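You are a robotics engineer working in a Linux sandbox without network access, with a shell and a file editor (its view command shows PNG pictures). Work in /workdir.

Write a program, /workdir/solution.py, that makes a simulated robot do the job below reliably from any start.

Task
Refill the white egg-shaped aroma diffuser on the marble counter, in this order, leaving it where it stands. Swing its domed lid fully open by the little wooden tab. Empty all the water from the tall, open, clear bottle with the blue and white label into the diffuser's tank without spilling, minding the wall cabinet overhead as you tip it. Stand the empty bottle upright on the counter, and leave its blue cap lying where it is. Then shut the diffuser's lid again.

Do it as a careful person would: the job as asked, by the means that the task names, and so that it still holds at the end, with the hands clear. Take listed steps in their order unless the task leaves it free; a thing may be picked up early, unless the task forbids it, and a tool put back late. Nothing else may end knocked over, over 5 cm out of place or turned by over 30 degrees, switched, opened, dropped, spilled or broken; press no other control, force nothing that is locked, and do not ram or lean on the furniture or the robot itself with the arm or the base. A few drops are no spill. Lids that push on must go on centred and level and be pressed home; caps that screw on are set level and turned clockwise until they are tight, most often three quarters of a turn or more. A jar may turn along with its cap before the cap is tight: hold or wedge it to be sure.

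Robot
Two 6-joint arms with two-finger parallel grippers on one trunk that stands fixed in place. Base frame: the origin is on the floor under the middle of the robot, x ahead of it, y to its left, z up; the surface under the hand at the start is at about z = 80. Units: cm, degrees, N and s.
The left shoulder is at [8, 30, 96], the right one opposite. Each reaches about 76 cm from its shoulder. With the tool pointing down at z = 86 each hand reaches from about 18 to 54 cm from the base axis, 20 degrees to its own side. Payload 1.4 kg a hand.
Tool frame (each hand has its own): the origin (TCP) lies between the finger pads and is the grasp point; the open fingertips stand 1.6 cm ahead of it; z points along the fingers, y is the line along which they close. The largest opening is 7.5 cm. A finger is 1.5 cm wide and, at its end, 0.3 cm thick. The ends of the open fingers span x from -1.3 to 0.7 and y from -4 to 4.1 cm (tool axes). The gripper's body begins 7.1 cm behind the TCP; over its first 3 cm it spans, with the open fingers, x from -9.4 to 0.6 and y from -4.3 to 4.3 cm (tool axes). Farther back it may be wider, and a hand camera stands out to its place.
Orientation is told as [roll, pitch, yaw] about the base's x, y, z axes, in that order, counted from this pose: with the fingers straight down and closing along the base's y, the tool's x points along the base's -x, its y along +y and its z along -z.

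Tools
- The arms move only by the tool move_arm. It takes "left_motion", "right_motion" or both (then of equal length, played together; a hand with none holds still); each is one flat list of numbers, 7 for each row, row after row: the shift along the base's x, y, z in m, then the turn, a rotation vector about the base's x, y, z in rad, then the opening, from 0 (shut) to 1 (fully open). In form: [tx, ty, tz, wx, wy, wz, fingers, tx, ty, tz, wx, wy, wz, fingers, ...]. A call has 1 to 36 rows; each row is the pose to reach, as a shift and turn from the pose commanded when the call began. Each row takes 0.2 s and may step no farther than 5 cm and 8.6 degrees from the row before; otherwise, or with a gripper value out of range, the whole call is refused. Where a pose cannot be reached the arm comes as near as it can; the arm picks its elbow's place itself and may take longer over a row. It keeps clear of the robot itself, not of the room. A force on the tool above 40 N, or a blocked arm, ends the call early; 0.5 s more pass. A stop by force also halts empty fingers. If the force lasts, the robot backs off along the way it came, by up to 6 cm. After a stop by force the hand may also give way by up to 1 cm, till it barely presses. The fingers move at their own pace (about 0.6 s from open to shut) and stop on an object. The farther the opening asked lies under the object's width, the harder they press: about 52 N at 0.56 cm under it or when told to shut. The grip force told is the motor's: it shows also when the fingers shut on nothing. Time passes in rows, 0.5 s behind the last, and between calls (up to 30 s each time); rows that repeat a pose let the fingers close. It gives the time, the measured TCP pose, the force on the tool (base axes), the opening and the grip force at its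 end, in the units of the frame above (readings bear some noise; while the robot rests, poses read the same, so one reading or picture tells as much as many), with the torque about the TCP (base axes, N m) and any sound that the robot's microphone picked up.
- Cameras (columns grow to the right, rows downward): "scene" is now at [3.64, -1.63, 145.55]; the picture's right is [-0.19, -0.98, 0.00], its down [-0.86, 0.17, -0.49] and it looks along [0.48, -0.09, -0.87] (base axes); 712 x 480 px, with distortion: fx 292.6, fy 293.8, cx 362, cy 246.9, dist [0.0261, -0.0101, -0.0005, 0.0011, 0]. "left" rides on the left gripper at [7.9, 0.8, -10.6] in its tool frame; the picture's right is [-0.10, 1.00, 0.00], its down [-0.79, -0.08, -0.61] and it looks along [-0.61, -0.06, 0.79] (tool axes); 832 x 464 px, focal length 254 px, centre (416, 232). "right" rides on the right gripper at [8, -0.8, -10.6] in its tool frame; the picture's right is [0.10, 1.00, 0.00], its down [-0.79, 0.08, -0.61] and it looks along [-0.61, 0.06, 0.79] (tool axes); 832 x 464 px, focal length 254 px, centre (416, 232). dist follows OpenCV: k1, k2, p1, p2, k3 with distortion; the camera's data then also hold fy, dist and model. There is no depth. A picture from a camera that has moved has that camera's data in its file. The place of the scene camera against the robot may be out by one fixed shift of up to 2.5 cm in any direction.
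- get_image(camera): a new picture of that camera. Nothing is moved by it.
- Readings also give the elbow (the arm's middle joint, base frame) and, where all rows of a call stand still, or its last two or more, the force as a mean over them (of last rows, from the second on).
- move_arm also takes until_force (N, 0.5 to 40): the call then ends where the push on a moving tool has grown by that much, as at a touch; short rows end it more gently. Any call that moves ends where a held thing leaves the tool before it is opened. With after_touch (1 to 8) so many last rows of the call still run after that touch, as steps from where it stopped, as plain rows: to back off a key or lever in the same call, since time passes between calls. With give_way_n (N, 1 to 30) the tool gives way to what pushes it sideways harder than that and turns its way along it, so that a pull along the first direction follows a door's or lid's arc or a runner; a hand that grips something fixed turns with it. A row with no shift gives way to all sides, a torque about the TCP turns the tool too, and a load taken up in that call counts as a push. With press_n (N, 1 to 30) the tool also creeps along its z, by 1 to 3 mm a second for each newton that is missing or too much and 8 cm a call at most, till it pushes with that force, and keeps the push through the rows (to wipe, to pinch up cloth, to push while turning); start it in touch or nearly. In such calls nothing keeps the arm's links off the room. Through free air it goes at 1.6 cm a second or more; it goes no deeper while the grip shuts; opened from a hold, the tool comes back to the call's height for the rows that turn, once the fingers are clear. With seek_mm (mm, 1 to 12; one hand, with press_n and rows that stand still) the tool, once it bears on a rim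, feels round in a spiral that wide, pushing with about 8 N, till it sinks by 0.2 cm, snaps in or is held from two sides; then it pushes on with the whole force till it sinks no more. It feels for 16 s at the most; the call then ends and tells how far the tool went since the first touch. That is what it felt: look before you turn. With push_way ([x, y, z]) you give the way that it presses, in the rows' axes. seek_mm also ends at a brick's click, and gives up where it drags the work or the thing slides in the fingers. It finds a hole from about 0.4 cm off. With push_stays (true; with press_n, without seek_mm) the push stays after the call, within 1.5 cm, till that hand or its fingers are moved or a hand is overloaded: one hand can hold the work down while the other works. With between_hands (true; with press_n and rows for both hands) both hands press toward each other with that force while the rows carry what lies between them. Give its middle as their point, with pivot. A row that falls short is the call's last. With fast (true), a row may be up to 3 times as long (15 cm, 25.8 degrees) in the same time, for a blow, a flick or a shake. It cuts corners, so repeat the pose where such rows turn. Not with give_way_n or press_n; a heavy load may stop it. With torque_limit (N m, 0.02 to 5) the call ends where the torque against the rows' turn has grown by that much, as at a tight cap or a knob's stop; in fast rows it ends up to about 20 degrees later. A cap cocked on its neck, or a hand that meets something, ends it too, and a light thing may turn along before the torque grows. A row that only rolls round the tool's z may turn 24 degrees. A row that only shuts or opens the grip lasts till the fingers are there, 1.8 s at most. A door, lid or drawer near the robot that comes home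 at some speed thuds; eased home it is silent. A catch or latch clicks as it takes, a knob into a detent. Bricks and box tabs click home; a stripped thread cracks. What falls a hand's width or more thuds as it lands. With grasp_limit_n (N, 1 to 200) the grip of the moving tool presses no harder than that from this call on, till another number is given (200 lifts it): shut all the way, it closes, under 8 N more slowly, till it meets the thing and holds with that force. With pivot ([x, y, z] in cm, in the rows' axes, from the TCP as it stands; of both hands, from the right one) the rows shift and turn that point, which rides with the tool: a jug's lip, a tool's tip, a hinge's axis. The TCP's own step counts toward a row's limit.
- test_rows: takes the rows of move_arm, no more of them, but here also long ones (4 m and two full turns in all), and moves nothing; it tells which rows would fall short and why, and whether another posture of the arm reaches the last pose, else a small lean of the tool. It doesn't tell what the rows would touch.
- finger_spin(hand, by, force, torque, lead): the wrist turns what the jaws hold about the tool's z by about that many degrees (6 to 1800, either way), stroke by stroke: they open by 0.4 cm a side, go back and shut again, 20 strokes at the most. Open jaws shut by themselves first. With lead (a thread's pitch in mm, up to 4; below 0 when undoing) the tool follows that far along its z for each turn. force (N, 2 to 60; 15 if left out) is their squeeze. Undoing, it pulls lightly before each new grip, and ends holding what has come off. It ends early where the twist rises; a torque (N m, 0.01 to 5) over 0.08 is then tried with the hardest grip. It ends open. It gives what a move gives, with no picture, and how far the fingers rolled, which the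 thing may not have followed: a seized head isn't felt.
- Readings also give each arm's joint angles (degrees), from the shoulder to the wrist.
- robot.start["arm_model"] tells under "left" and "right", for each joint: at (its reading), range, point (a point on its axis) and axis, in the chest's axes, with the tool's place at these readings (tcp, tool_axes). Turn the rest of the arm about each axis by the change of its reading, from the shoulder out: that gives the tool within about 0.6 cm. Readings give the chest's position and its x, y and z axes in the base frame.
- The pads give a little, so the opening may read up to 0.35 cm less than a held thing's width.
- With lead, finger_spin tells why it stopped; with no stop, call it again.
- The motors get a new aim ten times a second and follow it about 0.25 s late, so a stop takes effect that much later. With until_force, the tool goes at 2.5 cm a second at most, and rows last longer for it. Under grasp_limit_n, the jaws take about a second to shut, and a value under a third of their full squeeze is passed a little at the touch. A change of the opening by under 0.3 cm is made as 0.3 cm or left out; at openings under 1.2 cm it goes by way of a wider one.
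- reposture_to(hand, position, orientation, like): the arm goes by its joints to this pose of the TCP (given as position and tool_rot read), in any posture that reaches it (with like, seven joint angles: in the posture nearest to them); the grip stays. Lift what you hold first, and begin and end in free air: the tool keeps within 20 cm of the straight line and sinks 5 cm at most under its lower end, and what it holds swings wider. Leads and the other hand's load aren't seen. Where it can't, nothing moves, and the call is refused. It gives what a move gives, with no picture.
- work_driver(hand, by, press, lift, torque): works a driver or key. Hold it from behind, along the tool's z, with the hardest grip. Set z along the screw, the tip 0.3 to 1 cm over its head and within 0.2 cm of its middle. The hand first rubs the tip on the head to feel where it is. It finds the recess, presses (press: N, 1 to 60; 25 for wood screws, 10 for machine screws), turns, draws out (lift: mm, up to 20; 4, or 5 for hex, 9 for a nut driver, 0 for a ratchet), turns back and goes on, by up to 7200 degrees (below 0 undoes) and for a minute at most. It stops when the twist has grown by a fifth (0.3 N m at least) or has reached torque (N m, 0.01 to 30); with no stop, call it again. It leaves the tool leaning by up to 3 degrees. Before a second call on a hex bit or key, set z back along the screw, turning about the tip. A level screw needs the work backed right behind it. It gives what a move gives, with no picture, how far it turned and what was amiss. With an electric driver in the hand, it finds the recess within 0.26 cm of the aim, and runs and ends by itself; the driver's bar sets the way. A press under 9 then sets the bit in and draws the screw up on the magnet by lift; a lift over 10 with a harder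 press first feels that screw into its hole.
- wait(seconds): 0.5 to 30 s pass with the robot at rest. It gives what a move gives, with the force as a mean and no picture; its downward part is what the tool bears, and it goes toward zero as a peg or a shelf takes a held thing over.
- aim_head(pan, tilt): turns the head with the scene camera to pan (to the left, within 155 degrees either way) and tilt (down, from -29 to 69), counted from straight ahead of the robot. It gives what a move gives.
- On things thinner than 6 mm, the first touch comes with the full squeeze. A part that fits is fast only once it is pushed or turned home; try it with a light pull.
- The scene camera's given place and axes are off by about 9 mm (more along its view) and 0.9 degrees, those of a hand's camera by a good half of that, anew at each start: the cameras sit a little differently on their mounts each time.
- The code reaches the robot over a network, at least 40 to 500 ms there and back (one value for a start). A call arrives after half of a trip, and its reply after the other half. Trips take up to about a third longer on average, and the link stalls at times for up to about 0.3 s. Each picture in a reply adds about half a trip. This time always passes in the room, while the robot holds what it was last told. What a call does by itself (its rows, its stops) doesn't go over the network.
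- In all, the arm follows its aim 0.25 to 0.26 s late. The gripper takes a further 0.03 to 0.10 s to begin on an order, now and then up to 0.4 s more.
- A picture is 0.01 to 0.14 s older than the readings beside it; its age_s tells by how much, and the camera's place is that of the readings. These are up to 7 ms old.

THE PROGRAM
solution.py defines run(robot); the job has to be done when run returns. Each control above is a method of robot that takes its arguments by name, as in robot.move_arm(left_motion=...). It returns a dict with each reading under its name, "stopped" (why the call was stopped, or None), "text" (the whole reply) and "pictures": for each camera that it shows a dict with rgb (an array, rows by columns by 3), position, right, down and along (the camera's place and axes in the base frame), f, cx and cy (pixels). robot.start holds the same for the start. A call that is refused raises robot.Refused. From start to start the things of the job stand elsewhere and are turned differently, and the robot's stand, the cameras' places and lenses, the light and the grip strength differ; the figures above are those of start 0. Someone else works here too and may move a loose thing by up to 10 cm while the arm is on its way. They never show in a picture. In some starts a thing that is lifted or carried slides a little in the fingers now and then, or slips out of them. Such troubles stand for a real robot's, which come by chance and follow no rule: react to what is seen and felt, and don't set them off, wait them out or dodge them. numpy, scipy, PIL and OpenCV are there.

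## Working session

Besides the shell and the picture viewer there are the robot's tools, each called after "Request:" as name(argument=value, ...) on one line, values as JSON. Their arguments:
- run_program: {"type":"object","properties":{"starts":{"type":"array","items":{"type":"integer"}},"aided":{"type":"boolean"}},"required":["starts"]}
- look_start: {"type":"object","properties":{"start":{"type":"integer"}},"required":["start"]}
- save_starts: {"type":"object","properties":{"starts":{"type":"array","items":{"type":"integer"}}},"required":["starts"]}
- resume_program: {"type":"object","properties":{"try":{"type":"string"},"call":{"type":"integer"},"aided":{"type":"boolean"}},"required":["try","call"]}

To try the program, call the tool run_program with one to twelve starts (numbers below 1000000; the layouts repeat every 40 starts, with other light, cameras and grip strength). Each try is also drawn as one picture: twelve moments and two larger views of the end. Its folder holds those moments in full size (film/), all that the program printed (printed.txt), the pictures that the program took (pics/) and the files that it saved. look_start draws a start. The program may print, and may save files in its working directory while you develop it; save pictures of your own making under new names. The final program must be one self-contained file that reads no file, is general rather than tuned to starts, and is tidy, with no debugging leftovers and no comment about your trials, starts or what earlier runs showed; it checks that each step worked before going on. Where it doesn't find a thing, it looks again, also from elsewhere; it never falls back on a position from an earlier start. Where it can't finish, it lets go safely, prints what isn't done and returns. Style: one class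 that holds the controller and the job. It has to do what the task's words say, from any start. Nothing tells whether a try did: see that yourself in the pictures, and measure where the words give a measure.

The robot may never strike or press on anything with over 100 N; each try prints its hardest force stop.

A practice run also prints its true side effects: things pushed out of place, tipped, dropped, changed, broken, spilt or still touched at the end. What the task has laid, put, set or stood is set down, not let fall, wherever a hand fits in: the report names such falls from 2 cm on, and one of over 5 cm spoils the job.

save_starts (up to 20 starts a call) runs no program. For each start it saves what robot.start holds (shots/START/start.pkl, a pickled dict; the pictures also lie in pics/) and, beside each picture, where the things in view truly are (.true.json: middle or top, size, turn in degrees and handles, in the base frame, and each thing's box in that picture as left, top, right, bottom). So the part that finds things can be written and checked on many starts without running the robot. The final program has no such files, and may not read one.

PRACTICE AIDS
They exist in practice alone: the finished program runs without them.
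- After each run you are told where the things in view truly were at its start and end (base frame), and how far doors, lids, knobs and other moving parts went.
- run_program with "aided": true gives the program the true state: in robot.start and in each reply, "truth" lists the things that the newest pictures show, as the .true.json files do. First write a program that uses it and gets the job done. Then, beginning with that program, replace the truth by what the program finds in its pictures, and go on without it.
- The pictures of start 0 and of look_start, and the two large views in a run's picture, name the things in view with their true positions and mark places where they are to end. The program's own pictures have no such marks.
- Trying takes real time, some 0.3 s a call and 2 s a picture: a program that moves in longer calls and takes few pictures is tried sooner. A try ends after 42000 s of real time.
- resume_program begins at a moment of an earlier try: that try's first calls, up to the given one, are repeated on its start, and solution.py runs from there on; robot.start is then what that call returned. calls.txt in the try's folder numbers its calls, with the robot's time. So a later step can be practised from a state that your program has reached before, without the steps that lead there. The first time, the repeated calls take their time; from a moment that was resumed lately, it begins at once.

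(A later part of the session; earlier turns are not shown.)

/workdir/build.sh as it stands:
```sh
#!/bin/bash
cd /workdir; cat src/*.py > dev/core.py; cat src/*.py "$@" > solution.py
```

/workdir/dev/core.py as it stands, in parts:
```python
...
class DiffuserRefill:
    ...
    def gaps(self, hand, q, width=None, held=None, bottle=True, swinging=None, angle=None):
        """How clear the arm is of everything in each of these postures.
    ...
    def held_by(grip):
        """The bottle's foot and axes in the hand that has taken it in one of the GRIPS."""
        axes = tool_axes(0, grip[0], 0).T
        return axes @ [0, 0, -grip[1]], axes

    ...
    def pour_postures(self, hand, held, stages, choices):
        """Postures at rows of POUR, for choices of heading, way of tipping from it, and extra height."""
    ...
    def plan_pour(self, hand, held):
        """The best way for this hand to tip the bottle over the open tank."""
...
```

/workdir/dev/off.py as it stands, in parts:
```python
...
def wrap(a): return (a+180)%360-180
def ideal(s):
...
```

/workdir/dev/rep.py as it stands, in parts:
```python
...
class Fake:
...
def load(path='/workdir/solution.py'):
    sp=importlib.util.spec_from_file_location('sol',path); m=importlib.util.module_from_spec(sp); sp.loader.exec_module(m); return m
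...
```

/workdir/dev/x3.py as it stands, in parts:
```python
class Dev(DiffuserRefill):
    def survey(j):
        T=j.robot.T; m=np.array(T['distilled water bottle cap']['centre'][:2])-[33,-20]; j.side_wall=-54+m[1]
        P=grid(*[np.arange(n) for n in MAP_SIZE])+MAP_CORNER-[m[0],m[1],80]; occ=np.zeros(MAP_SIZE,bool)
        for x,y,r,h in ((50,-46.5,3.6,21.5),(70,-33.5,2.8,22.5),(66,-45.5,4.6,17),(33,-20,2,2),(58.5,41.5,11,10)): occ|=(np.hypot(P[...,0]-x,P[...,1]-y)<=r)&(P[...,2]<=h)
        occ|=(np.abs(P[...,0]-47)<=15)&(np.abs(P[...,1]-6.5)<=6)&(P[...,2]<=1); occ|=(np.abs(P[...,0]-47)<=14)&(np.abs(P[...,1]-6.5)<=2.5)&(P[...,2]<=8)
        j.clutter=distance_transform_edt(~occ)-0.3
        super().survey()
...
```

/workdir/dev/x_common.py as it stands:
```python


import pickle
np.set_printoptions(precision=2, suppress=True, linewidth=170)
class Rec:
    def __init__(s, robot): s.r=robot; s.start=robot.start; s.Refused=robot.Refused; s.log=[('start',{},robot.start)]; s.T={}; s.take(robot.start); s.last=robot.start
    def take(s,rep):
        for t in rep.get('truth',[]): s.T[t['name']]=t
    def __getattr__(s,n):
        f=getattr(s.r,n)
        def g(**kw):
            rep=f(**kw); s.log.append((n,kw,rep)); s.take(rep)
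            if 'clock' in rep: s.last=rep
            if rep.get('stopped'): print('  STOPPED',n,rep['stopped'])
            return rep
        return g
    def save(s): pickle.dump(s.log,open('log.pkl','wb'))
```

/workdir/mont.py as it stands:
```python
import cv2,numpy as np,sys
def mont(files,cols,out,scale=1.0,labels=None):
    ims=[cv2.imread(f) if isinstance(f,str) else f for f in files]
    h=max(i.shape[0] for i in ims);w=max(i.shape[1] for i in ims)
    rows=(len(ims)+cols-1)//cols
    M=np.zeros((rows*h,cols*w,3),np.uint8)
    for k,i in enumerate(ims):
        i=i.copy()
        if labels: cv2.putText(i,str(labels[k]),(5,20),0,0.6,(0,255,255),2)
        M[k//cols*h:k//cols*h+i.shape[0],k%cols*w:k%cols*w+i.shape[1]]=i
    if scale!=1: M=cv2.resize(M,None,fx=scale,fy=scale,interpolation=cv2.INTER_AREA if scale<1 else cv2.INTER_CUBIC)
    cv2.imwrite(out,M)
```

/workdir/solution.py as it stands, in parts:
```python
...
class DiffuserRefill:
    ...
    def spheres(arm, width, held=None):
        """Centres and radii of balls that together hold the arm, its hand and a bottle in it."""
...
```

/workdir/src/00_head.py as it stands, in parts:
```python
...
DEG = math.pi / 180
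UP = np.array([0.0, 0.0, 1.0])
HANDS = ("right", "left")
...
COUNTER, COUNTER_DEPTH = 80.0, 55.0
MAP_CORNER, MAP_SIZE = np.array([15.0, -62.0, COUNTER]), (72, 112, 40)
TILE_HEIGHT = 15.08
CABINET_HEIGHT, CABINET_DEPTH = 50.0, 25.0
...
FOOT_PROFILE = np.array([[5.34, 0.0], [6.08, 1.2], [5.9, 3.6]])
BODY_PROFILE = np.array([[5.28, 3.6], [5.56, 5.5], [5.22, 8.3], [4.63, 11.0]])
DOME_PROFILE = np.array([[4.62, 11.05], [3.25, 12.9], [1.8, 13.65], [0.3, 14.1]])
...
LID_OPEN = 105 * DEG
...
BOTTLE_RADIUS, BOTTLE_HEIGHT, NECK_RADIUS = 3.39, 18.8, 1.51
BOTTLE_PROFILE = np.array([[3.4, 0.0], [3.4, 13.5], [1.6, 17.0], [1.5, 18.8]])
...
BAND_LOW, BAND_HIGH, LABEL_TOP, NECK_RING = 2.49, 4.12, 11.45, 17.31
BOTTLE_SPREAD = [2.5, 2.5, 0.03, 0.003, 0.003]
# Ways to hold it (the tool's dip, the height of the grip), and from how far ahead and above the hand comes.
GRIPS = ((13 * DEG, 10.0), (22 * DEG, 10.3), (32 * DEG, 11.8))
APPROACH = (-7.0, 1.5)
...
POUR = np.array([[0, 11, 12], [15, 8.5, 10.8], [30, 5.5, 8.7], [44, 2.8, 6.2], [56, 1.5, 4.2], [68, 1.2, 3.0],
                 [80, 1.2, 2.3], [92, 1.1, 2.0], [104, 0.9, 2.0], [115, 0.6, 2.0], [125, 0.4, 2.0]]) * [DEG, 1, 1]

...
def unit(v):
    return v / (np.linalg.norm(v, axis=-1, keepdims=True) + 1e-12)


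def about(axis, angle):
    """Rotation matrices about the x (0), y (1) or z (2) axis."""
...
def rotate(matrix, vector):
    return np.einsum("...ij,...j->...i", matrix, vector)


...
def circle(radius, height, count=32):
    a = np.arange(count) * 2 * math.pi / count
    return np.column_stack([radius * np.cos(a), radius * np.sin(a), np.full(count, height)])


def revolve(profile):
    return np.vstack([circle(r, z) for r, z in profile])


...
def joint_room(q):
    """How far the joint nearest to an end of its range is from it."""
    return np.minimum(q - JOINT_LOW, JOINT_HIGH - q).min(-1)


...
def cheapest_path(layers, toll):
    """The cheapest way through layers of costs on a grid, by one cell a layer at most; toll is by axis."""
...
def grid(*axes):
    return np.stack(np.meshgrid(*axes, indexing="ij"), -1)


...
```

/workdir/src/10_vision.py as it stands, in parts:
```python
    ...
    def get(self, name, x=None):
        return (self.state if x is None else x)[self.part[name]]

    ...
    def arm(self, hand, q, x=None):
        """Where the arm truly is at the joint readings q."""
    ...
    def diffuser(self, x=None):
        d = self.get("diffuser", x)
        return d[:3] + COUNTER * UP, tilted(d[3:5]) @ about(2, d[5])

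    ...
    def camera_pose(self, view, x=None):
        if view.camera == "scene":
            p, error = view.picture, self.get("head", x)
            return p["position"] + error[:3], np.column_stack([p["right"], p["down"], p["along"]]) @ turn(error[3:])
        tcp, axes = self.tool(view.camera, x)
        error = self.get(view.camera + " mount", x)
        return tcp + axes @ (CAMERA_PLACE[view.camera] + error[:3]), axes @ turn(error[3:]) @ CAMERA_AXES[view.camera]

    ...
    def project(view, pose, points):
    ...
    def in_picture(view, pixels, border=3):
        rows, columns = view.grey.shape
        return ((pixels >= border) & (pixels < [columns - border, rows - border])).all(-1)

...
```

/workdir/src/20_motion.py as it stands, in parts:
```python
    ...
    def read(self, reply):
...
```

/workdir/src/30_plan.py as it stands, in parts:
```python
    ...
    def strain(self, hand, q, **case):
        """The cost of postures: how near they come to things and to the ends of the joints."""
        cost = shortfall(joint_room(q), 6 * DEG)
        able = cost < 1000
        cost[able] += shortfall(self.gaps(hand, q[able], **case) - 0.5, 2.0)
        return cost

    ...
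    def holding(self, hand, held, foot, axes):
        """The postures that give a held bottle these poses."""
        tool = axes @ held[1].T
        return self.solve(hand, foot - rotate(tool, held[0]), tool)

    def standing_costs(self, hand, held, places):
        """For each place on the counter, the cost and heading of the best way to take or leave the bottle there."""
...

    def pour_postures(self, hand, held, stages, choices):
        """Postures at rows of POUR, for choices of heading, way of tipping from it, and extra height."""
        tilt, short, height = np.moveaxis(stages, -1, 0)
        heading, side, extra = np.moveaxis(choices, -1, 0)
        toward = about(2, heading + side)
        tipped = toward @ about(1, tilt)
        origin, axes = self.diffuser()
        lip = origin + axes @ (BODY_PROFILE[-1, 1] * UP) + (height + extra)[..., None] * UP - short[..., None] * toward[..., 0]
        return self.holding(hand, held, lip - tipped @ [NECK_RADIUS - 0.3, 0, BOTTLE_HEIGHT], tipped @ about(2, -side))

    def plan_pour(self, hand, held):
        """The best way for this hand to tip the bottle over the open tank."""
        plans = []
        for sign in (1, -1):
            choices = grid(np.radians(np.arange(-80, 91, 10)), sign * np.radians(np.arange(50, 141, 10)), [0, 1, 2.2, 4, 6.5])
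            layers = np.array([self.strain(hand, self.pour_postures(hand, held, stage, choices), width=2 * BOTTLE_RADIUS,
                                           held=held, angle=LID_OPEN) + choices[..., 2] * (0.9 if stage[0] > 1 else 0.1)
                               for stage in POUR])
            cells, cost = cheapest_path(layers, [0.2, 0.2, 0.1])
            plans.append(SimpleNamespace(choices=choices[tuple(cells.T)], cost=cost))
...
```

View /workdir/v/a.png

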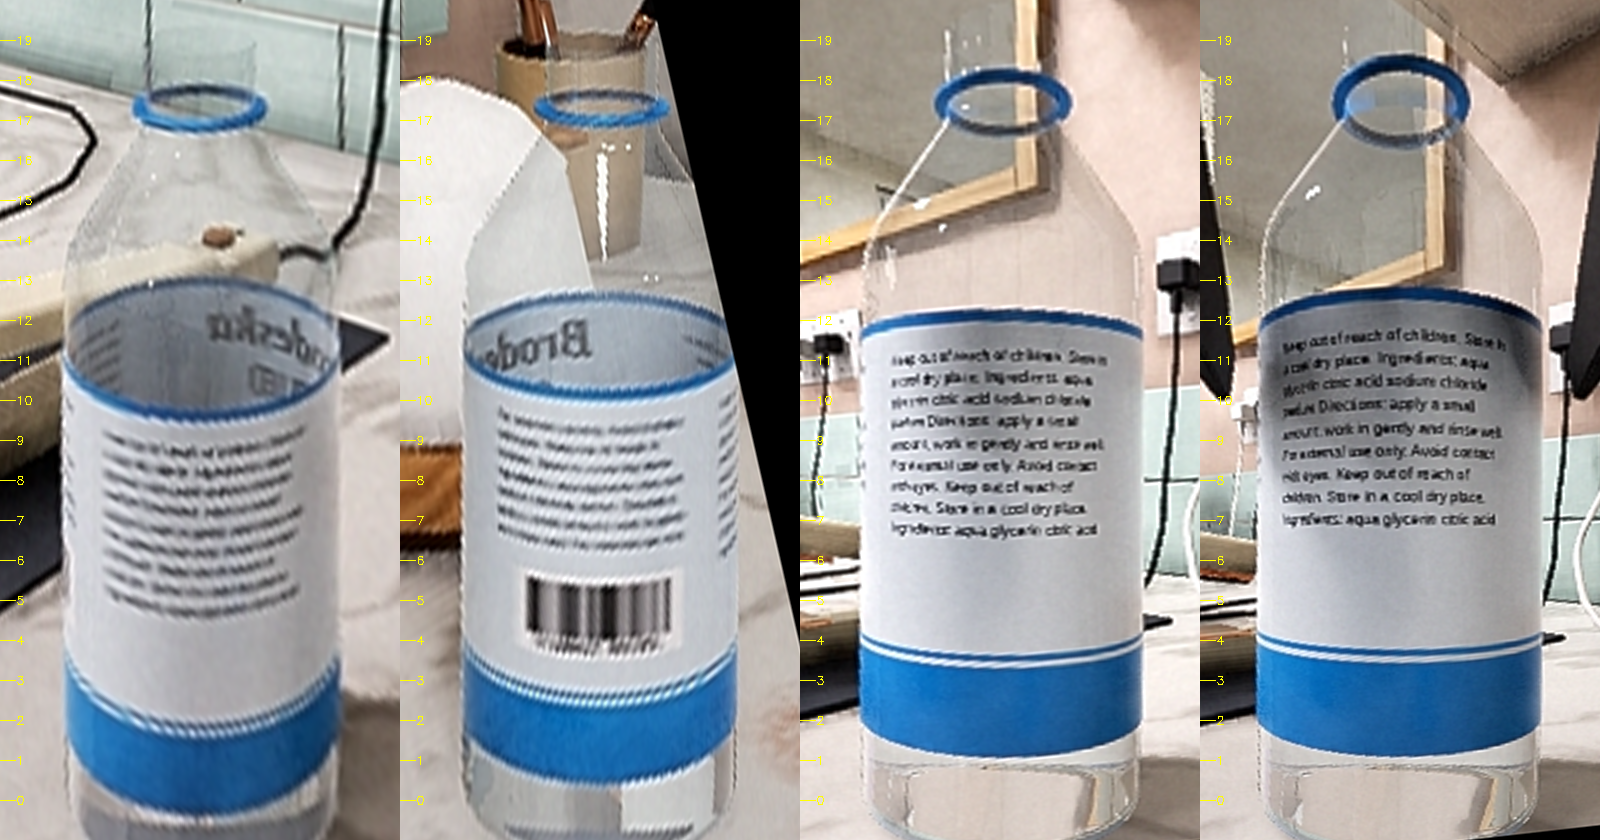

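```bash
cd /workdir && ./build.sh && cat > dev/p3.py <<'E'
from off import *
for s in map(int,sys.argv[1:]):
    j,T=ideal(s); j.state[j.part['lid']]=LID_OPEN; print('%2d D%s tab %4d wall %.0f'%(s,j.get('diffuser')[:2].round(),wrap(j.get('diffuser')[5]/DEG),j.get('wall')[0]))
    for h in HANDS:
      for g in [(5*DEG,10.5),(13*DEG,10),(13*DEG,7.5)]:
        held=j.held_by(g); p=j.plan_pour(h,held); q=j.pour_postures(h,held,POUR,p.choices)
        G=j.gaps(h,q,width=6.8,held=held,angle=LID_OPEN)
        if p.cost<500: print('  ',h[0],'%d %.1f'%(g[0]/DEG,g[1]),'%.0f'%p.cost,'gap',G.round(1),'room',(joint_room(q)/DEG).round().astype(int),'\n          ',' '.join('%d/%d/%.0f'%(a/DEG,b/DEG,c) for a,b,c in p.choices))
E
python3 dev/p3.py 7 11 12 16 24 33
```

```text
 7 D[ 68. -10.] tab  -96 wall 75
   r 5 10.5 3 gap [2.7 3.5 2.8 2.1 2.9 1.7 1.1 1.3 1.2 1.7 0.9] room [37 37 33 30 26 23 20 11 19 15 14] 
           -20/70/0 -20/70/1 -20/70/2 -20/70/4 -20/70/6 -20/70/4 -20/70/2 -20/70/4 -10/70/6 -10/70/4 0/70/2
   r 13 10.0 95 gap [2.7 3.5 2.8 2.1 3.2 1.7 1.3 0.4 1.2 2.  1. ] room [41 38 33 28 24 16  7 12  9  6 10] 
           -20/70/0 -20/70/1 -20/70/2 -20/70/4 -20/70/6 -20/70/4 -29/80/4 -20/80/4 -20/80/6 -10/80/6 0/70/4
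   r 13 7.5 3 gap [2.7 3.5 2.8 2.1 3.3 1.7 2.4 1.4 1.2 1.7 2.5] room [41 38 33 29 25 21 17  4 10  8  9] 
           -20/70/0 -20/70/1 -20/70/2 -20/70/4 -20/70/6 -20/70/4 -20/70/4 -29/80/4 -20/80/6 -10/70/4 0/70/4
   l 5 10.5 94 gap [ 2.7  3.5  2.8  2.1  2.9  1.7  1.1  0.9  0.6  1.7 -0.9] room [24 23 23 21 16 20 22 21 15  0 -1] 
           -20/70/0 -20/70/1 -20/70/2 -20/70/4 -20/70/6 -20/70/4 -20/70/2 -20/70/2 -20/70/2 -20/80/4 -29/70/2
   l 13 10.0 95 gap [2.7 3.5 2.7 2.1 1.9 1.7 1.3 1.4 0.6 2.  1.4] room [21 21 21 20 18  6 23 23 11  6 -4] 
           -29/80/0 -29/80/1 -29/80/2 -29/80/4 -29/80/6 -20/70/4 -29/80/4 -29/80/4 -40/90/4 -29/100/6 -29/100/4
   l 13 7.5 94 gap [ 2.7  3.9  2.8  2.1  2.6  1.7  2.4  2.2  1.1  0.8 -1. ] room [37 34 29 23 15 18 10  9 10  3 -5] 
           -29/70/0 -29/70/1 -29/70/2 -29/70/4 -29/70/6 -29/70/4 -20/70/4 -20/70/4 -29/70/2 -20/70/1 -29/70/0
11 D[ 66. -14.] tab   36 wall 75
   r 5 10.5 187 gap [ 2.7  2.7  2.3  2.1  1.4  0.8  0.9  0.9  0.5 -0.1 -1.2] room [24 29 28 37 18 22 14 11  7  2  0] 
           -20/-59/0 -20/-59/1 -29/-59/2 -29/-59/4 -40/-50/4 -40/-59/2 -40/-59/4 -29/-70/6 -20/-80/6 -10/-90/4 0/-100/2
   r 13 10.0 187 gap [ 2.4  2.9  2.7  2.   2.3  1.2  0.8  0.9  0.7 -0.8 -1.9] room [15 13 23 29  8 26 16  8  4 -4 -6] 
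           -29/-50/2 -29/-50/2 -29/-50/2 -29/-50/4 -40/-50/6 -40/-50/4 -40/-59/2 -40/-59/4 -40/-50/6 -40/-50/4 -29/-50/2
   r 13 7.5 3 gap [2.7 2.1 2.5 2.1 2.8 1.7 0.6 0.9 1.  0.8 1.2] room [27 34 44 31 34 30 21 18 14 11  6] 
           -20/-59/0 -20/-59/1 -20/-59/2 -29/-59/4 -29/-59/6 -29/-59/4 -29/-70/2 -20/-80/4 -10/-90/4 0/-100/4 10/-110/4
   l 5 10.5 97 gap [ 2.7  2.7  2.3  2.1  1.2  0.7  0.8  0.6  0.5  0.7 -0.4] room [46 57 41 24 23 18 21 17 12  3 -5] 
           -20/-59/0 -20/-59/1 -29/-59/2 -29/-59/4 -29/-70/4 -29/-70/4 -20/-80/6 -20/-80/6 -20/-80/6 -20/-80/6 -20/-80/4
   l 13 10.0 460 gap [ 2.7  2.9  2.8  1.9  1.1  0.6 -0.2 -1.2 -1.8 -3.6 -6.2] room [52 43 30  8 13  9  9  6 -2  0 -3] 
           -20/-70/0 -20/-70/1 -20/-70/2 -20/-70/4 -20/-80/4 -20/-80/4 -20/-80/2 -20/-80/1 -20/-80/0 -29/-90/0 -40/-100/0
   l 13 7.5 97 gap [ 2.7  2.1  2.5  2.1  1.4  0.8  0.6  0.9  0.7  0.6 -0.5] room [ 57  52  38  23  11  14   7  17  15   3 -10] 
           -20/-59/0 -20/-59/1 -20/-59/2 -20/-70/4 -20/-70/4 -29/-70/2 -29/-70/2 -20/-80/4 -20/-80/2 -20/-80/4 -20/-80/2
12 D[ 58. -24.] tab  -23 wall 80
   r 5 10.5 280 gap [ 1.9  1.9  1.9  0.8  0.3 -0.1 -0.4  0.6  0.5  0.8  1.8] room [31 37 47 51 57 50 36 16  9  3  4] 
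           0/70/6 10/59/6 20/50/6 20/50/6 29/50/6 29/50/6 29/59/6 40/70/6 29/80/6 40/90/6 40/100/6
   r 13 10.0 188 gap [ 1.9  1.9  2.   1.3  0.6  0.8  0.6  0.6 -3.3 -2.9  1.4] room [37 43 52 61 59 43 36 15  0 -3 10] 
           0/70/6 10/59/6 20/59/6 29/50/6 29/50/6 40/50/6 40/50/6 50/59/6 59/70/4 59/80/2 70/90/4
   r 13 7.5 5 gap [2.2 1.6 1.7 1.3 0.9 0.7 0.6 0.8 0.7 1.8 2.4] room [44 42 42 42 41 41 36 25  9  4  5] 
           10/90/1 10/80/2 10/80/4 10/80/6 10/80/6 10/80/6 10/80/6 20/70/6 29/80/4 29/90/6 29/100/6
   l 13 7.5 98 gap [ 1.8  1.6  1.2  0.8  0.6  0.5  0.6  0.6  0.7  0.7 -0.2] room [13 13 12  4  6  9  9 10 11  1 -6] 
           -40/-90/2 -40/-90/4 -40/-90/6 -50/-90/4 -50/-90/6 -50/-90/6 -50/-90/6 -50/-90/6 -50/-90/6 -50/-90/6 -40/-100/4
16 D[ 67. -14.] tab  -80 wall 75
   r 5 10.5 3 gap [2.7 4.  2.8 2.1 2.4 1.5 1.1 0.9 0.5 0.8 1. ] room [30 49 61 56 48 47 37 18 17 28 14] 
           0/50/0 0/50/1 0/50/2 0/50/4 0/50/6 10/50/4 10/50/2 10/50/2 0/59/4 10/59/4 20/59/4
   r 13 10.0 95 gap [2.7 4.  2.8 2.1 2.6 1.5 1.1 1.2 0.9 0.7 0.6] room [45 55 60 53 33 33 20 15 14 19 -1] 
           0/50/0 0/50/1 0/50/2 0/50/4 0/50/6 10/50/4 10/50/2 0/59/4 -10/70/6 0/70/4 10/70/2
   r 13 7.5 2 gap [2.7 4.  2.8 2.1 3.5 1.7 2.5 1.4 1.3 0.9 1. ] room [40 52 61 54 45 35 11 27 15 10  6] 
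           0/50/0 0/50/1 0/50/2 0/50/4 0/50/6 0/50/4 0/50/4 0/59/2 -10/70/2 -10/70/2 0/70/1
   l 5 10.5 97 gap [ 2.7  3.9  2.6  1.8  1.3  0.9  0.6  0.5  0.7  0.8 -0.2] room [12 13 15  9 11 13  5  8  4  2 -8] 
           -29/80/0 -29/80/1 -29/80/2 -29/90/4 -29/90/6 -29/90/6 -20/80/4 -20/80/4 -20/80/6 -20/90/4 -20/90/2
   l 13 10.0 280 gap [ 2.7  2.4  1.9  0.7  0.7  1.   0.8  0.6 -0.3 -1.  -1.1] room [23 20  7  7  1  0  3  5  9  0 -6] 
           -40/80/0 -40/80/1 -40/90/2 -40/80/4 -29/90/4 -29/90/6 -29/90/6 -29/90/6 -29/90/4 -40/90/2 -40/100/2
   l 13 7.5 97 gap [2.6 2.6 2.5 1.5 0.8 0.8 0.8 0.6 1.6 0.7 0. ] room [25 22  7  7  9  4  5  6  2  1 -9] 
           -40/80/1 -40/80/2 -40/90/4 -40/90/6 -40/80/6 -29/80/4 -29/80/4 -29/80/4 -29/90/4 -29/90/2 -29/90/1
24 D[ 64. -11.] tab  -40 wall 75
   r 5 10.5 461 gap [ 2.8  3.   2.3  1.7  0.7 -0.1 -0.5 -0.4  0.5  0.7 -0.3] room [33 50 60 70 65 60 53 45 18  9  0] 
           20/50/1 20/50/2 20/50/4 20/50/6 29/50/4 29/50/2 29/50/2 29/50/4 40/59/6 40/59/6 40/59/4
   r 13 10.0 279 gap [ 2.8  3.   2.2  1.8  1.2  0.8  0.5 -0.4  0.5  0.8  0.6] room [49 57 68 61 52 43 32 37 18 14  5] 
           20/50/1 20/50/2 20/50/4 20/50/6 20/50/6 20/50/6 20/50/6 29/50/4 40/59/6 50/50/6 50/50/6
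   r 13 7.5 4 gap [2.8 2.9 2.5 2.2 1.5 0.7 0.5 1.  0.9 1.7 0.9] room [44 54 63 67 59 56 47 29 29  7  3] 
           20/50/1 20/50/2 20/50/4 20/50/6 20/50/6 20/50/4 20/50/4 20/50/6 29/50/6 40/59/4 50/50/4
   l 13 7.5 188 gap [ 1.3  1.3  1.1  0.9  0.5  0.6  0.6  0.8  0.9  0.9 -0.3] room [10 13 12 14 20 22 23 23 13  3  0] 
           -29/90/4 -29/90/6 -29/100/6 -20/90/6 -20/90/6 -20/90/6 -20/90/6 -20/90/6 -20/90/6 -20/90/6 -20/100/4
33 D[ 63. -10.] tab   13 wall 75
   r 13 10.0 369 gap [ 2.1  1.7  1.9  1.1  1.   0.5  0.6 -0.3 -1.2 -1.4 -2.1] room [18 26 13  8 19 11  7 -1 -2 -3 -2] 
           -20/-70/4 -20/-70/4 -29/-70/4 -40/-70/4 -40/-59/6 -50/-59/4 -50/-50/6 -50/-59/4 -40/-70/2 -29/-80/1 -20/-90/0
   r 13 7.5 96 gap [ 2.1  2.1  1.8  1.6  1.4  1.1  1.   0.8  0.9  0.8 -0.2] room [18 23 34 26  9 19 12 10  7  5 -2] 
           -20/-70/6 -20/-70/6 -20/-70/6 -29/-70/6 -40/-59/6 -40/-59/6 -40/-59/6 -29/-70/6 -20/-80/6 -10/-90/6 -20/-90/4
   l 5 10.5 461 gap [ 2.1  2.5  2.5  1.9  0.9  0.5 -0.2 -1.4 -1.3 -1.2 -1.8] room [38 50 42 28 14  4  0 28 19  4 -2] 
           -59/-50/2 -50/-50/4 -50/-50/4 -50/-50/6 -59/-50/4 -59/-50/4 -59/-50/2 -50/-59/1 -40/-70/0 -50/-70/0 -40/-70/0
   l 13 10.0 460 gap [ 2.1  3.4  2.6  2.3  0.9  0.5  0.2  0.3 -0.7 -3.3 -0.8] room [31 41 31 10 24 20 16 -1  6  0  0] 
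           -59/-50/2 -50/-50/4 -50/-50/4 -50/-50/6 -50/-59/4 -50/-59/4 -50/-59/4 -50/-59/6 -50/-59/4 -59/-70/2 -50/-59/4
   l 13 7.5 96 gap [2.1 3.6 3.  2.5 1.8 1.  1.  0.8 0.8 0.9 0. ] room [32 41 37 21  9  3 15 30 23  6 -2] 
           -59/-50/4 -50/-50/6 -50/-50/4 -50/-50/6 -50/-50/6 -50/-50/4 -40/-59/6 -29/-70/6 -29/-70/6 -40/-70/6 -29/-70/4
```

```bash
cd /workdir && python3 - <<'E'
p='src/30_plan.py'; s=open(p).read()
a=s.index("    def pour_postures(self")
s=s[:a]+'''    def pour_postures(self, hand, held, stages, choices):
        """Postures at rows of POUR, for choices of heading, way of tipping from it, extra height and shift aside."""
        tilt, short, height = np.moveaxis(stages, -1, 0)
        heading, side, extra, aside = np.moveaxis(choices, -1, 0)
        toward = about(2, heading + side)
        tipped = toward @ about(1, tilt)
        origin, axes = self.diffuser()
        lip = origin + axes @ (BODY_PROFILE[-1, 1] * UP) + rotate(toward, np.stack([-short - 0.17 * extra, aside, height + extra], -1))
        return self.holding(hand, held, lip - tipped @ LIP, tipped @ about(2, -side))

    def plan_pour(self, hand, held):
        """The best way for this hand to tip the bottle over the open tank."""
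        choices = grid(np.radians(np.arange(-80, 81, 10)), np.radians(np.arange(-130, 131, 10)), [0, 1, 2.2, 4, 6], [-1.5, 0, 1.5])
        risk = 0.9 * choices[..., 2] + 0.6 * choices[..., 3] ** 2
        layers = np.array([self.strain(hand, self.pour_postures(hand, held, stage, choices), width=2 * BOTTLE_RADIUS,
                                       held=held, angle=LID_OPEN) + risk * (1 if stage[0] > 60 * DEG else 0.1) for stage in POUR])
        cells, cost = cheapest_path(layers, [0.2, 0.2, 0.1, 0.2])
        return SimpleNamespace(choices=choices[tuple(cells.T)], cost=cost)
'''
open(p,'w').write(s)
p='src/00_head.py'; s=open(p).read()
s=s.replace("[115, 0.6, 2.0], [125, 0.4, 2.0]]","[116, 0.6, 2.0], [127, 0.4, 2.0]]")
s=s.replace("BOTTLE_SPREAD =","LIP = np.array([1.25, 0.0, BOTTLE_HEIGHT])\nBOTTLE_SPREAD =")
s=s.replace("GRIPS = ((13 * DEG, 10.0), (22 * DEG, 10.3), (32 * DEG, 11.8))","GRIPS = ((18 * DEG, 7.7), (14 * DEG, 8.8), (25 * DEG, 9.5), (32 * DEG, 11.8))")
open(p,'w').write(s)
E
./build.sh; cat > dev/p2.py <<'E'
from off import *
for s in map(int,sys.argv[1:]):
    j,T=ideal(s); t0=time.time(); out='%2d D%s tab %4d B%s '%(s,j.get('diffuser')[:2].round(),wrap(j.get('diffuser')[5]/DEG),j.get('bottle')[:2].round())
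    j.state[j.part['lid']]=LID_OPEN; best=(1e9,)
    for h in HANDS:
        out+='| '+h[0]
        for g in GRIPS[:3]:
            held=j.held_by(g)
            c,hd=j.standing_costs(h,held,j.get('bottle')[None,:2]); p=j.plan_pour(h,held)
            out+=' %4.1f/%4.1f'%(min(c[0],99),min(p.cost,99))
            if p.cost<best[0]: best=(p.cost,h,p,held)
    _,h,p,held=best; G=j.gaps(h,j.pour_postures(h,held,POUR,p.choices),width=6.8,held=held,angle=LID_OPEN)
    print(out,'gap %.1f'%G.min(),' '.join('%d/%d/%.0f/%.0f'%(a/DEG,b/DEG,c,d) for a,b,c,d in p.choices[[7,10]]),'%.0fs'%(time.time()-t0),flush=True)
E
python3 dev/p2.py $(seq 0 19) > /tmp/a.txt & python3 dev/p2.py $(seq 20 39) > /tmp/b.txt; wait; cat /tmp/a.txt /tmp/b.txt
```

```text
 0 D[ 54. -24.] tab -127 B[56. -8.] | r  2.6/ 1.5  1.8/ 1.4  0.3/ 2.0| l  2.5/94.5  1.8/94.0  0.1/94.8 gap 1.3 10/-40/2/0 -10/-40/0/0 3s
 1 D[ 69. -16.] tab   66 B[ 47. -14.] | r  2.4/ 2.6  1.8/ 2.8  0.0/ 4.4| l  2.6/99.0  1.9/99.0  0.1/99.0 gap 1.0 -40/-40/2/0 -29/-40/4/0 2s
 2 D[ 56. -16.] tab  113 B[ 32. -11.] | r  2.9/ 1.4  2.3/ 1.4  0.3/ 2.3| l  2.4/ 1.8  1.7/ 1.6  0.0/ 2.7 gap 1.1 -29/-40/2/0 -29/-40/0/0 4s
 3 D[ 49. -13.] tab -149 B[36.  1.] | r  2.9/ 1.2  2.2/ 1.2  0.0/ 1.4| l  4.2/ 1.4  7.4/ 1.3  0.4/ 2.1 gap 1.5 -20/-29/2/0 -20/-29/0/0 4s
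 4 D[67. -9.] tab  118 B[ 40. -12.] | r  2.8/ 1.7  2.1/ 1.6  0.1/ 2.6| l  2.4/94.5  1.7/93.8  0.0/98.1 gap 1.4 -10/-50/2/0 -10/-50/1/0 2s
 5 D[ 69. -11.] tab  -68 B[ 53. -15.] | r  2.5/ 2.5  1.8/ 2.4  0.0/ 4.2| l  2.4/98.4  1.7/97.4  0.0/99.0 gap 0.6 29/50/1/2 40/50/2/0 2s
 6 D[ 61. -10.] tab   77 B[44. -4.] | r  2.5/ 2.1  1.8/ 2.0  0.0/ 2.6| l  2.5/ 1.8  1.8/ 1.7  0.1/93.5 gap 1.5 -59/-50/2/0 -40/-59/2/0 3s
 7 D[ 68. -10.] tab  -96 B[48.  0.] | r  2.4/ 3.4  1.7/ 2.6  0.0/99.0| l  2.6/94.9  1.9/ 3.4  0.2/96.2 gap 1.2 0/59/2/2 0/70/2/2 2s
 8 D[60. -7.] tab -172 B[ 41. -15.] | r  2.6/ 1.2  2.1/ 1.2  0.1/ 1.6| l  2.4/ 1.4  1.7/ 1.4  0.0/ 2.0 gap 1.5 -10/-29/2/0 -10/-40/0/0 3s
 9 D[ 58. -16.] tab -158 B[ 42. -26.] | r  2.7/ 1.2  2.1/ 1.2  0.2/ 1.5| l  2.4/ 2.5  1.7/ 1.9  0.0/ 2.6 gap 1.5 40/40/2/0 40/40/0/0 3s
10 D[ 71. -10.] tab  -76 B[40. -5.] | r  2.8/ 2.4  2.2/ 2.5  0.0/96.1| l  2.8/99.0  2.3/98.3  0.2/99.0 gap 1.1 10/59/2/2 20/59/2/2 2s
11 D[ 66. -14.] tab   36 B[36. -1.] | r  2.8/ 3.2  2.1/ 3.3  0.0/95.1| l  3.4/99.0  6.2/98.3  0.1/99.0 gap 0.9 -50/-40/2/0 -29/-40/6/2 2s
12 D[ 58. -24.] tab  -23 B[ 43. -19.] | r  2.6/ 3.8  2.1/ 3.9  0.1/ 3.8| l  2.4/97.7  1.7/97.5  0.0/99.0 gap 0.6 70/20/1/0 70/20/2/-2 3s
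13 D[ 73. -20.] tab  146 B[ 44. -17.] | r  2.6/ 1.5  2.0/ 1.4  0.1/ 3.1| l  2.4/99.0  1.7/99.0  0.0/99.0 gap 1.5 -20/-50/2/0 -20/-50/1/0 2s
14 D[ 57. -15.] tab  174 B[33. -5.] | r  3.0/ 1.2  2.3/ 1.2  0.3/ 1.5| l  8.0/ 1.9 99.0/ 1.6  0.0/ 2.5 gap 1.5 -20/-40/2/0 -20/-40/0/0 3s
15 D[ 69. -20.] tab   98 B[35. -7.] | r  5.8/ 1.9 99.0/ 1.6  0.1/ 2.4| l  5.0/99.0  3.1/99.0  0.0/99.0 gap 0.9 -29/-40/2/0 -20/-50/0/-2 2s
16 D[ 67. -14.] tab  -80 B[ 36. -19.] | r  2.9/ 2.7  2.3/ 2.9  0.3/99.0| l  2.4/97.0  1.7/97.1  0.8/99.0 gap 0.7 0/59/2/0 20/59/1/2 2s
17 D[57. -8.] tab  -81 B[42. -8.] | r  2.5/ 1.7  1.9/ 1.6  0.0/ 2.7| l  2.4/ 2.3  1.7/ 2.3  0.0/ 2.7 gap 1.5 29/50/2/0 50/50/0/2 3s
18 D[72. -6.] tab  -88 B[ 36. -11.] | r  3.1/93.2  3.5/ 2.0  0.2/96.2| l  2.4/95.6  1.7/95.4  0.0/99.0 gap 1.2 29/59/2/0 29/59/0/2 1s
19 D[56. -7.] tab   12 B[41. -8.] | r  2.6/ 3.3  2.2/ 3.3  0.0/ 3.3| l  2.4/ 2.5  1.7/ 2.6  0.0/ 3.7 gap 1.1 -80/-50/2/0 -80/-40/6/0 4s
20 D[67. -8.] tab -102 B[52. -8.] | r  2.4/ 1.5  1.7/ 1.5  0.0/ 2.0| l  2.5/ 2.9  1.8/93.5  0.1/94.0 gap 1.5 40/50/2/0 40/50/1/0 3s
21 D[64. -8.] tab -128 B[41. -8.] | r  2.5/ 1.5  1.9/ 1.5  0.0/ 2.1| l  2.5/ 2.5  1.8/ 2.2  0.0/ 2.7 gap 1.5 20/-50/2/0 0/-50/1/0 3s
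22 D[ 65. -13.] tab  165 B[ 38. -12.] | r  2.8/ 1.2  2.3/ 1.2  0.2/ 1.7| l  2.4/94.2  1.7/94.2  0.0/95.0 gap 1.5 -20/-40/2/0 -20/-40/0/0 3s
23 D[ 56. -10.] tab  -90 B[40. -6.] | r  2.6/ 1.5  1.9/ 1.4  0.1/ 2.2| l  2.5/ 2.3  2.1/ 2.3  0.0/ 2.5 gap 1.5 40/40/2/0 70/40/0/0 4s
24 D[ 64. -11.] tab  -40 B[ 43. -18.] | r  2.7/ 3.9  2.0/ 4.4  0.1/99.0| l  2.4/97.6  1.7/99.0  0.0/99.0 gap 0.9 20/50/6/0 40/50/6/-2 3s
25 D[ 62. -15.] tab  -59 B[ 44. -14.] | r  2.6/ 2.8  1.9/ 3.3  0.0/95.3| l  2.4/96.5  1.7/96.6  0.0/99.0 gap 0.6 29/40/1/0 29/50/6/0 3s
26 D[ 48. -16.] tab -170 B[46. -4.] | r  2.5/ 1.2  1.8/ 1.2  0.0/ 1.5| l  2.6/ 1.6  1.9/ 1.5  0.1/ 2.1 gap 1.5 -29/-29/2/0 -29/-29/0/0 4s
27 D[ 59. -18.] tab   11 B[ 30. -10.] | r  3.0/ 2.5  2.8/ 2.8  0.4/ 2.6| l  2.5/ 3.1  1.7/ 3.2  0.0/ 4.1 gap 1.1 -70/-20/1/2 -80/-10/0/2 3s
28 D[67. -8.] tab   73 B[ 35. -15.] | r  2.9/ 2.5  2.3/ 2.6  0.3/ 2.9| l  2.4/94.5  1.7/93.7  0.0/99.0 gap 1.8 0/-80/4/0 20/-110/4/0 2s
29 D[67. -7.] tab  -82 B[ 43. -16.] | r  2.6/ 2.9  2.0/ 2.6  0.1/ 4.5| l  2.4/ 3.4  1.7/ 3.0  0.0/ 4.2 gap 0.7 10/59/1/2 0/70/4/0 2s
30 D[ 54. -20.] tab -110 B[39. -8.] | r  2.8/ 1.3  2.2/ 1.2  0.0/ 1.7| l  2.5/ 3.0  1.8/ 2.8  0.0/ 2.7 gap 1.5 59/40/2/0 59/40/0/0 3s
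31 D[61. -9.] tab -172 B[ 37. -12.] | r  2.8/ 1.2  2.1/ 1.2  0.2/ 1.5| l  2.4/ 1.6  1.7/ 1.5  0.0/ 2.3 gap 1.5 -10/-40/2/0 -10/-40/0/0 3s
32 D[ 60. -16.] tab -180 B[34. -8.] | r 99.0/ 1.2 99.0/ 1.2  0.3/ 1.5| l  3.8/ 2.5  2.2/ 1.9  0.0/ 2.7 gap 1.5 40/40/2/0 40/40/0/0 3s
33 D[ 63. -10.] tab   13 B[ 40. -14.] | r  2.7/ 4.6  2.1/ 4.8  0.2/ 4.9| l  2.4/96.6  1.7/96.6  0.0/99.0 gap 0.8 -50/-40/6/0 -20/-40/6/2 3s
34 D[64. -9.] tab  158 B[ 46. -13.] | r  2.5/ 1.3  1.8/ 1.3  0.0/ 1.7| l  2.4/ 1.9  1.8/ 1.8  0.0/ 2.7 gap 1.5 0/-40/2/0 -20/-40/0/0 3s
35 D[ 68. -11.] tab  134 B[ 36. -14.] | r  2.9/ 1.5  2.2/ 1.3  0.3/ 2.3| l  2.4/94.7  1.7/94.7  0.0/95.9 gap 1.5 -29/-50/2/0 -29/-40/0/0 2s
36 D[ 67. -10.] tab  -98 B[ 39. -11.] | r  2.9/ 1.5  2.2/ 1.4  0.1/ 2.3| l  2.4/93.7  1.7/ 2.9  0.0/94.5 gap 1.5 29/50/2/0 40/50/1/0 2s
37 D[ 63. -11.] tab -169 B[37. -9.] | r  2.7/ 1.2  2.1/ 1.2  0.1/ 1.5| l  2.4/ 2.5  2.2/ 2.3  0.0/ 2.9 gap 1.5 -10/-40/2/0 -20/-40/0/0 3s
38 D[ 59. -13.] tab   55 B[ 36. -12.] | r  2.8/ 2.0  2.2/ 2.0  0.2/ 2.6| l  2.4/ 2.2  1.7/ 2.0  0.0/ 3.7 gap 0.9 -50/-20/2/0 -59/-20/2/2 3s
39 D[55. -9.] tab  -76 B[43.  4.] | r  2.5/ 1.6  1.8/ 1.6  0.1/ 2.6| l  2.6/ 2.3  1.9/ 2.3  0.1/ 2.6 gap 1.5 50/40/2/0 50/50/1/0 4s
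```

```bash
cd /workdir && python3 - <<'E'
from mont import mont
d='runs/010_start30/pics/'
mont([d+'010_scene.png',d+'011_right.png',d+'012_left.png'],2,'v/a.png')
E
```

```text
(no output)
```

View /workdir/v/a.png

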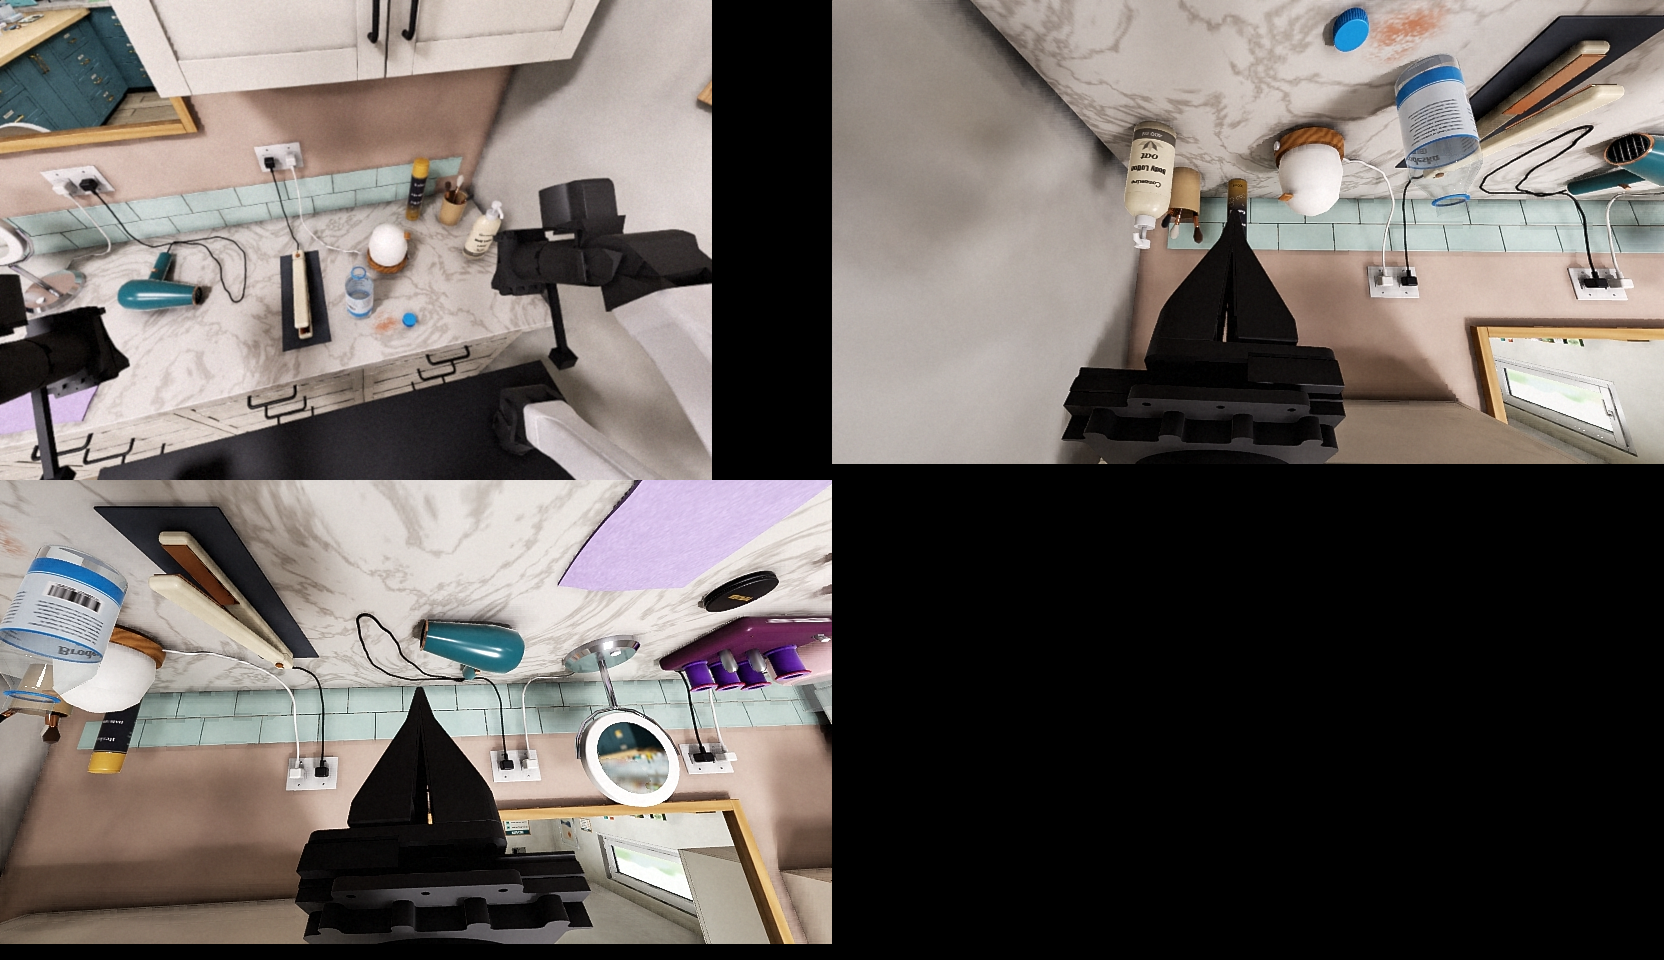

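```bash
cd /workdir && cat >> src/10_vision.py <<'E'

    # ------------------------------------------------------------------ mapping what else stands about

    def covered(self, view, pose):
        """The pixels that the arms, the diffuser and the bottle fill."""
        frames = self.frames(view)
        hulls = [revolve(profile + [0.5, 0]) @ frames[name][1].T + frames[name][0] for name, profile in
                 (("diffuser", FOOT_PROFILE), ("diffuser", BODY_PROFILE), ("lid", DOME_PROFILE + [0.8, 0.3]), ("bottle", BOTTLE_PROFILE))]
        corners = unit(grid(*[[-1, -0.4, 0.4, 1]] * 3).reshape(-1, 3))
        for hand in HANDS:
            centres, radii = self.spheres(self.arm(hand, self.joints[hand]), self.width[hand])
            hulls += [centre + corners * (radius + 0.8) for centre, radius in zip(centres, radii)]
        mask = np.zeros(view.grey.shape, np.uint8)
        for hull in hulls:
            if ((hull - pose[0]) @ pose[1][:, 2]).min() > 2:
                cv2.fillConvexPoly(mask, cv2.convexHull(self.project(view, pose, hull).astype(np.int32)), 1)
        return mask > 0

    def map_clutter(self, views):
        """Carve away the space in which any picture shows bare marble or wall; what is left stands on the counter."""
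        cells, wall = grid(*map(np.arange, MAP_SIZE)) + MAP_CORNER, self.get("wall")[0]
        x, y = cells[..., 0, 0], cells[..., 0, 1]
        counter = (x > wall - COUNTER_DEPTH + 2) & (x < wall - 4) & (y > self.side_wall + 2)
        free, strange = cells[..., 2] > COUNTER + TALLEST, np.zeros_like(counter)
        for view in views:
            pose = self.camera_pose(view)
            pixels = self.project(view, pose, cells)
            shown = self.in_picture(view, pixels) & ((cells - pose[0]) @ pose[1][:, 2] > 2)
            u, v = np.moveaxis(np.rint(pixels).astype(int) * shown[..., None], -1, 0)
            shown &= ~self.covered(view, pose)[v, u]
            marble = counter & shown[..., 0]
            light, warmth, green = (cv2.medianBlur(channel, 5) - np.median(channel[v[marble, 0], u[marble, 0]])
                                    for channel in (view.light, view.warmth, view.green))
            yellow = warmth + 1.7 * green
            bare = (light > -1.0) & (yellow < 0.08) & (warmth > -0.12) | (np.abs(green - 0.15) < 0.1) & (np.abs(warmth + 0.15) < 0.1)
            bare = cv2.morphologyEx(bare.astype(np.uint8), cv2.MORPH_CLOSE, np.ones((5, 5))) > 0
            self.masks.append((bare, self.covered(view, pose), yellow))
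            free |= shown & cv2.erode(bare.astype(np.uint8), np.ones((3, 3))).astype(bool)[v, u]
            strange |= marble & ~bare[v[..., 0], u[..., 0]]
        solid = np.logical_and.accumulate(~free, axis=2) & strange[..., None]
        self.solid = solid
        self.clutter = distance_transform_edt(~solid) - 0.5
E
sed -i 's/^TILE_HEIGHT = 15.08/TILE_HEIGHT, TALLEST = 15.08, 24.0/' src/00_head.py
cp solution.py /tmp/sol010.py; ./build.sh dev/x_common.py dev/x3.py; cat > dev/c1.py <<'E'
from rep import *
import time
S=load(); out=[]
for run in sys.argv[1:]:
    rb=Fake(run); j=S.Dev(rb); views=[]; vw=j.view
    def view(*a):
        v=vw(*a); views.append(v); return v
    j.view=view; j.survey(); j.masks=[]; t0=time.time(); j.map_clutter(views[1:4]); print(time.time()-t0)
    H=j.solid.sum(2); im=cv2.applyColorMap((H*10).astype(np.uint8),cv2.COLORMAP_JET)[::-1,::-1]; im=cv2.resize(im,None,fx=6,fy=6,interpolation=cv2.INTER_NEAREST)
    for n,r in (('diffuser',6),('bottle',3.4)):
        p=(np.array(S.MAP_SIZE[:2])-.5-(j.get(n)[:2]-S.MAP_CORNER[:2]))*6; cv2.circle(im,(int(p[1]),int(p[0])),int(r*6),(255,255,255))
    if len(sys.argv)==2:
      for v,(bare,cov,ye) in zip(views[1:4],j.masks):
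        a=v.picture['rgb'][...,::-1].copy(); a[~bare]=a[~bare]//2+np.array([0,0,127],np.uint8); a[cov]=a[cov]//3; out.append(a)
    out.append(im)
mont(out,2 if len(sys.argv)==2 else 3,'v/a.png',1 if len(sys.argv)==2 else .8)
E
python3 dev/c1.py 010_start30
```

```text
0.08951377868652344
```

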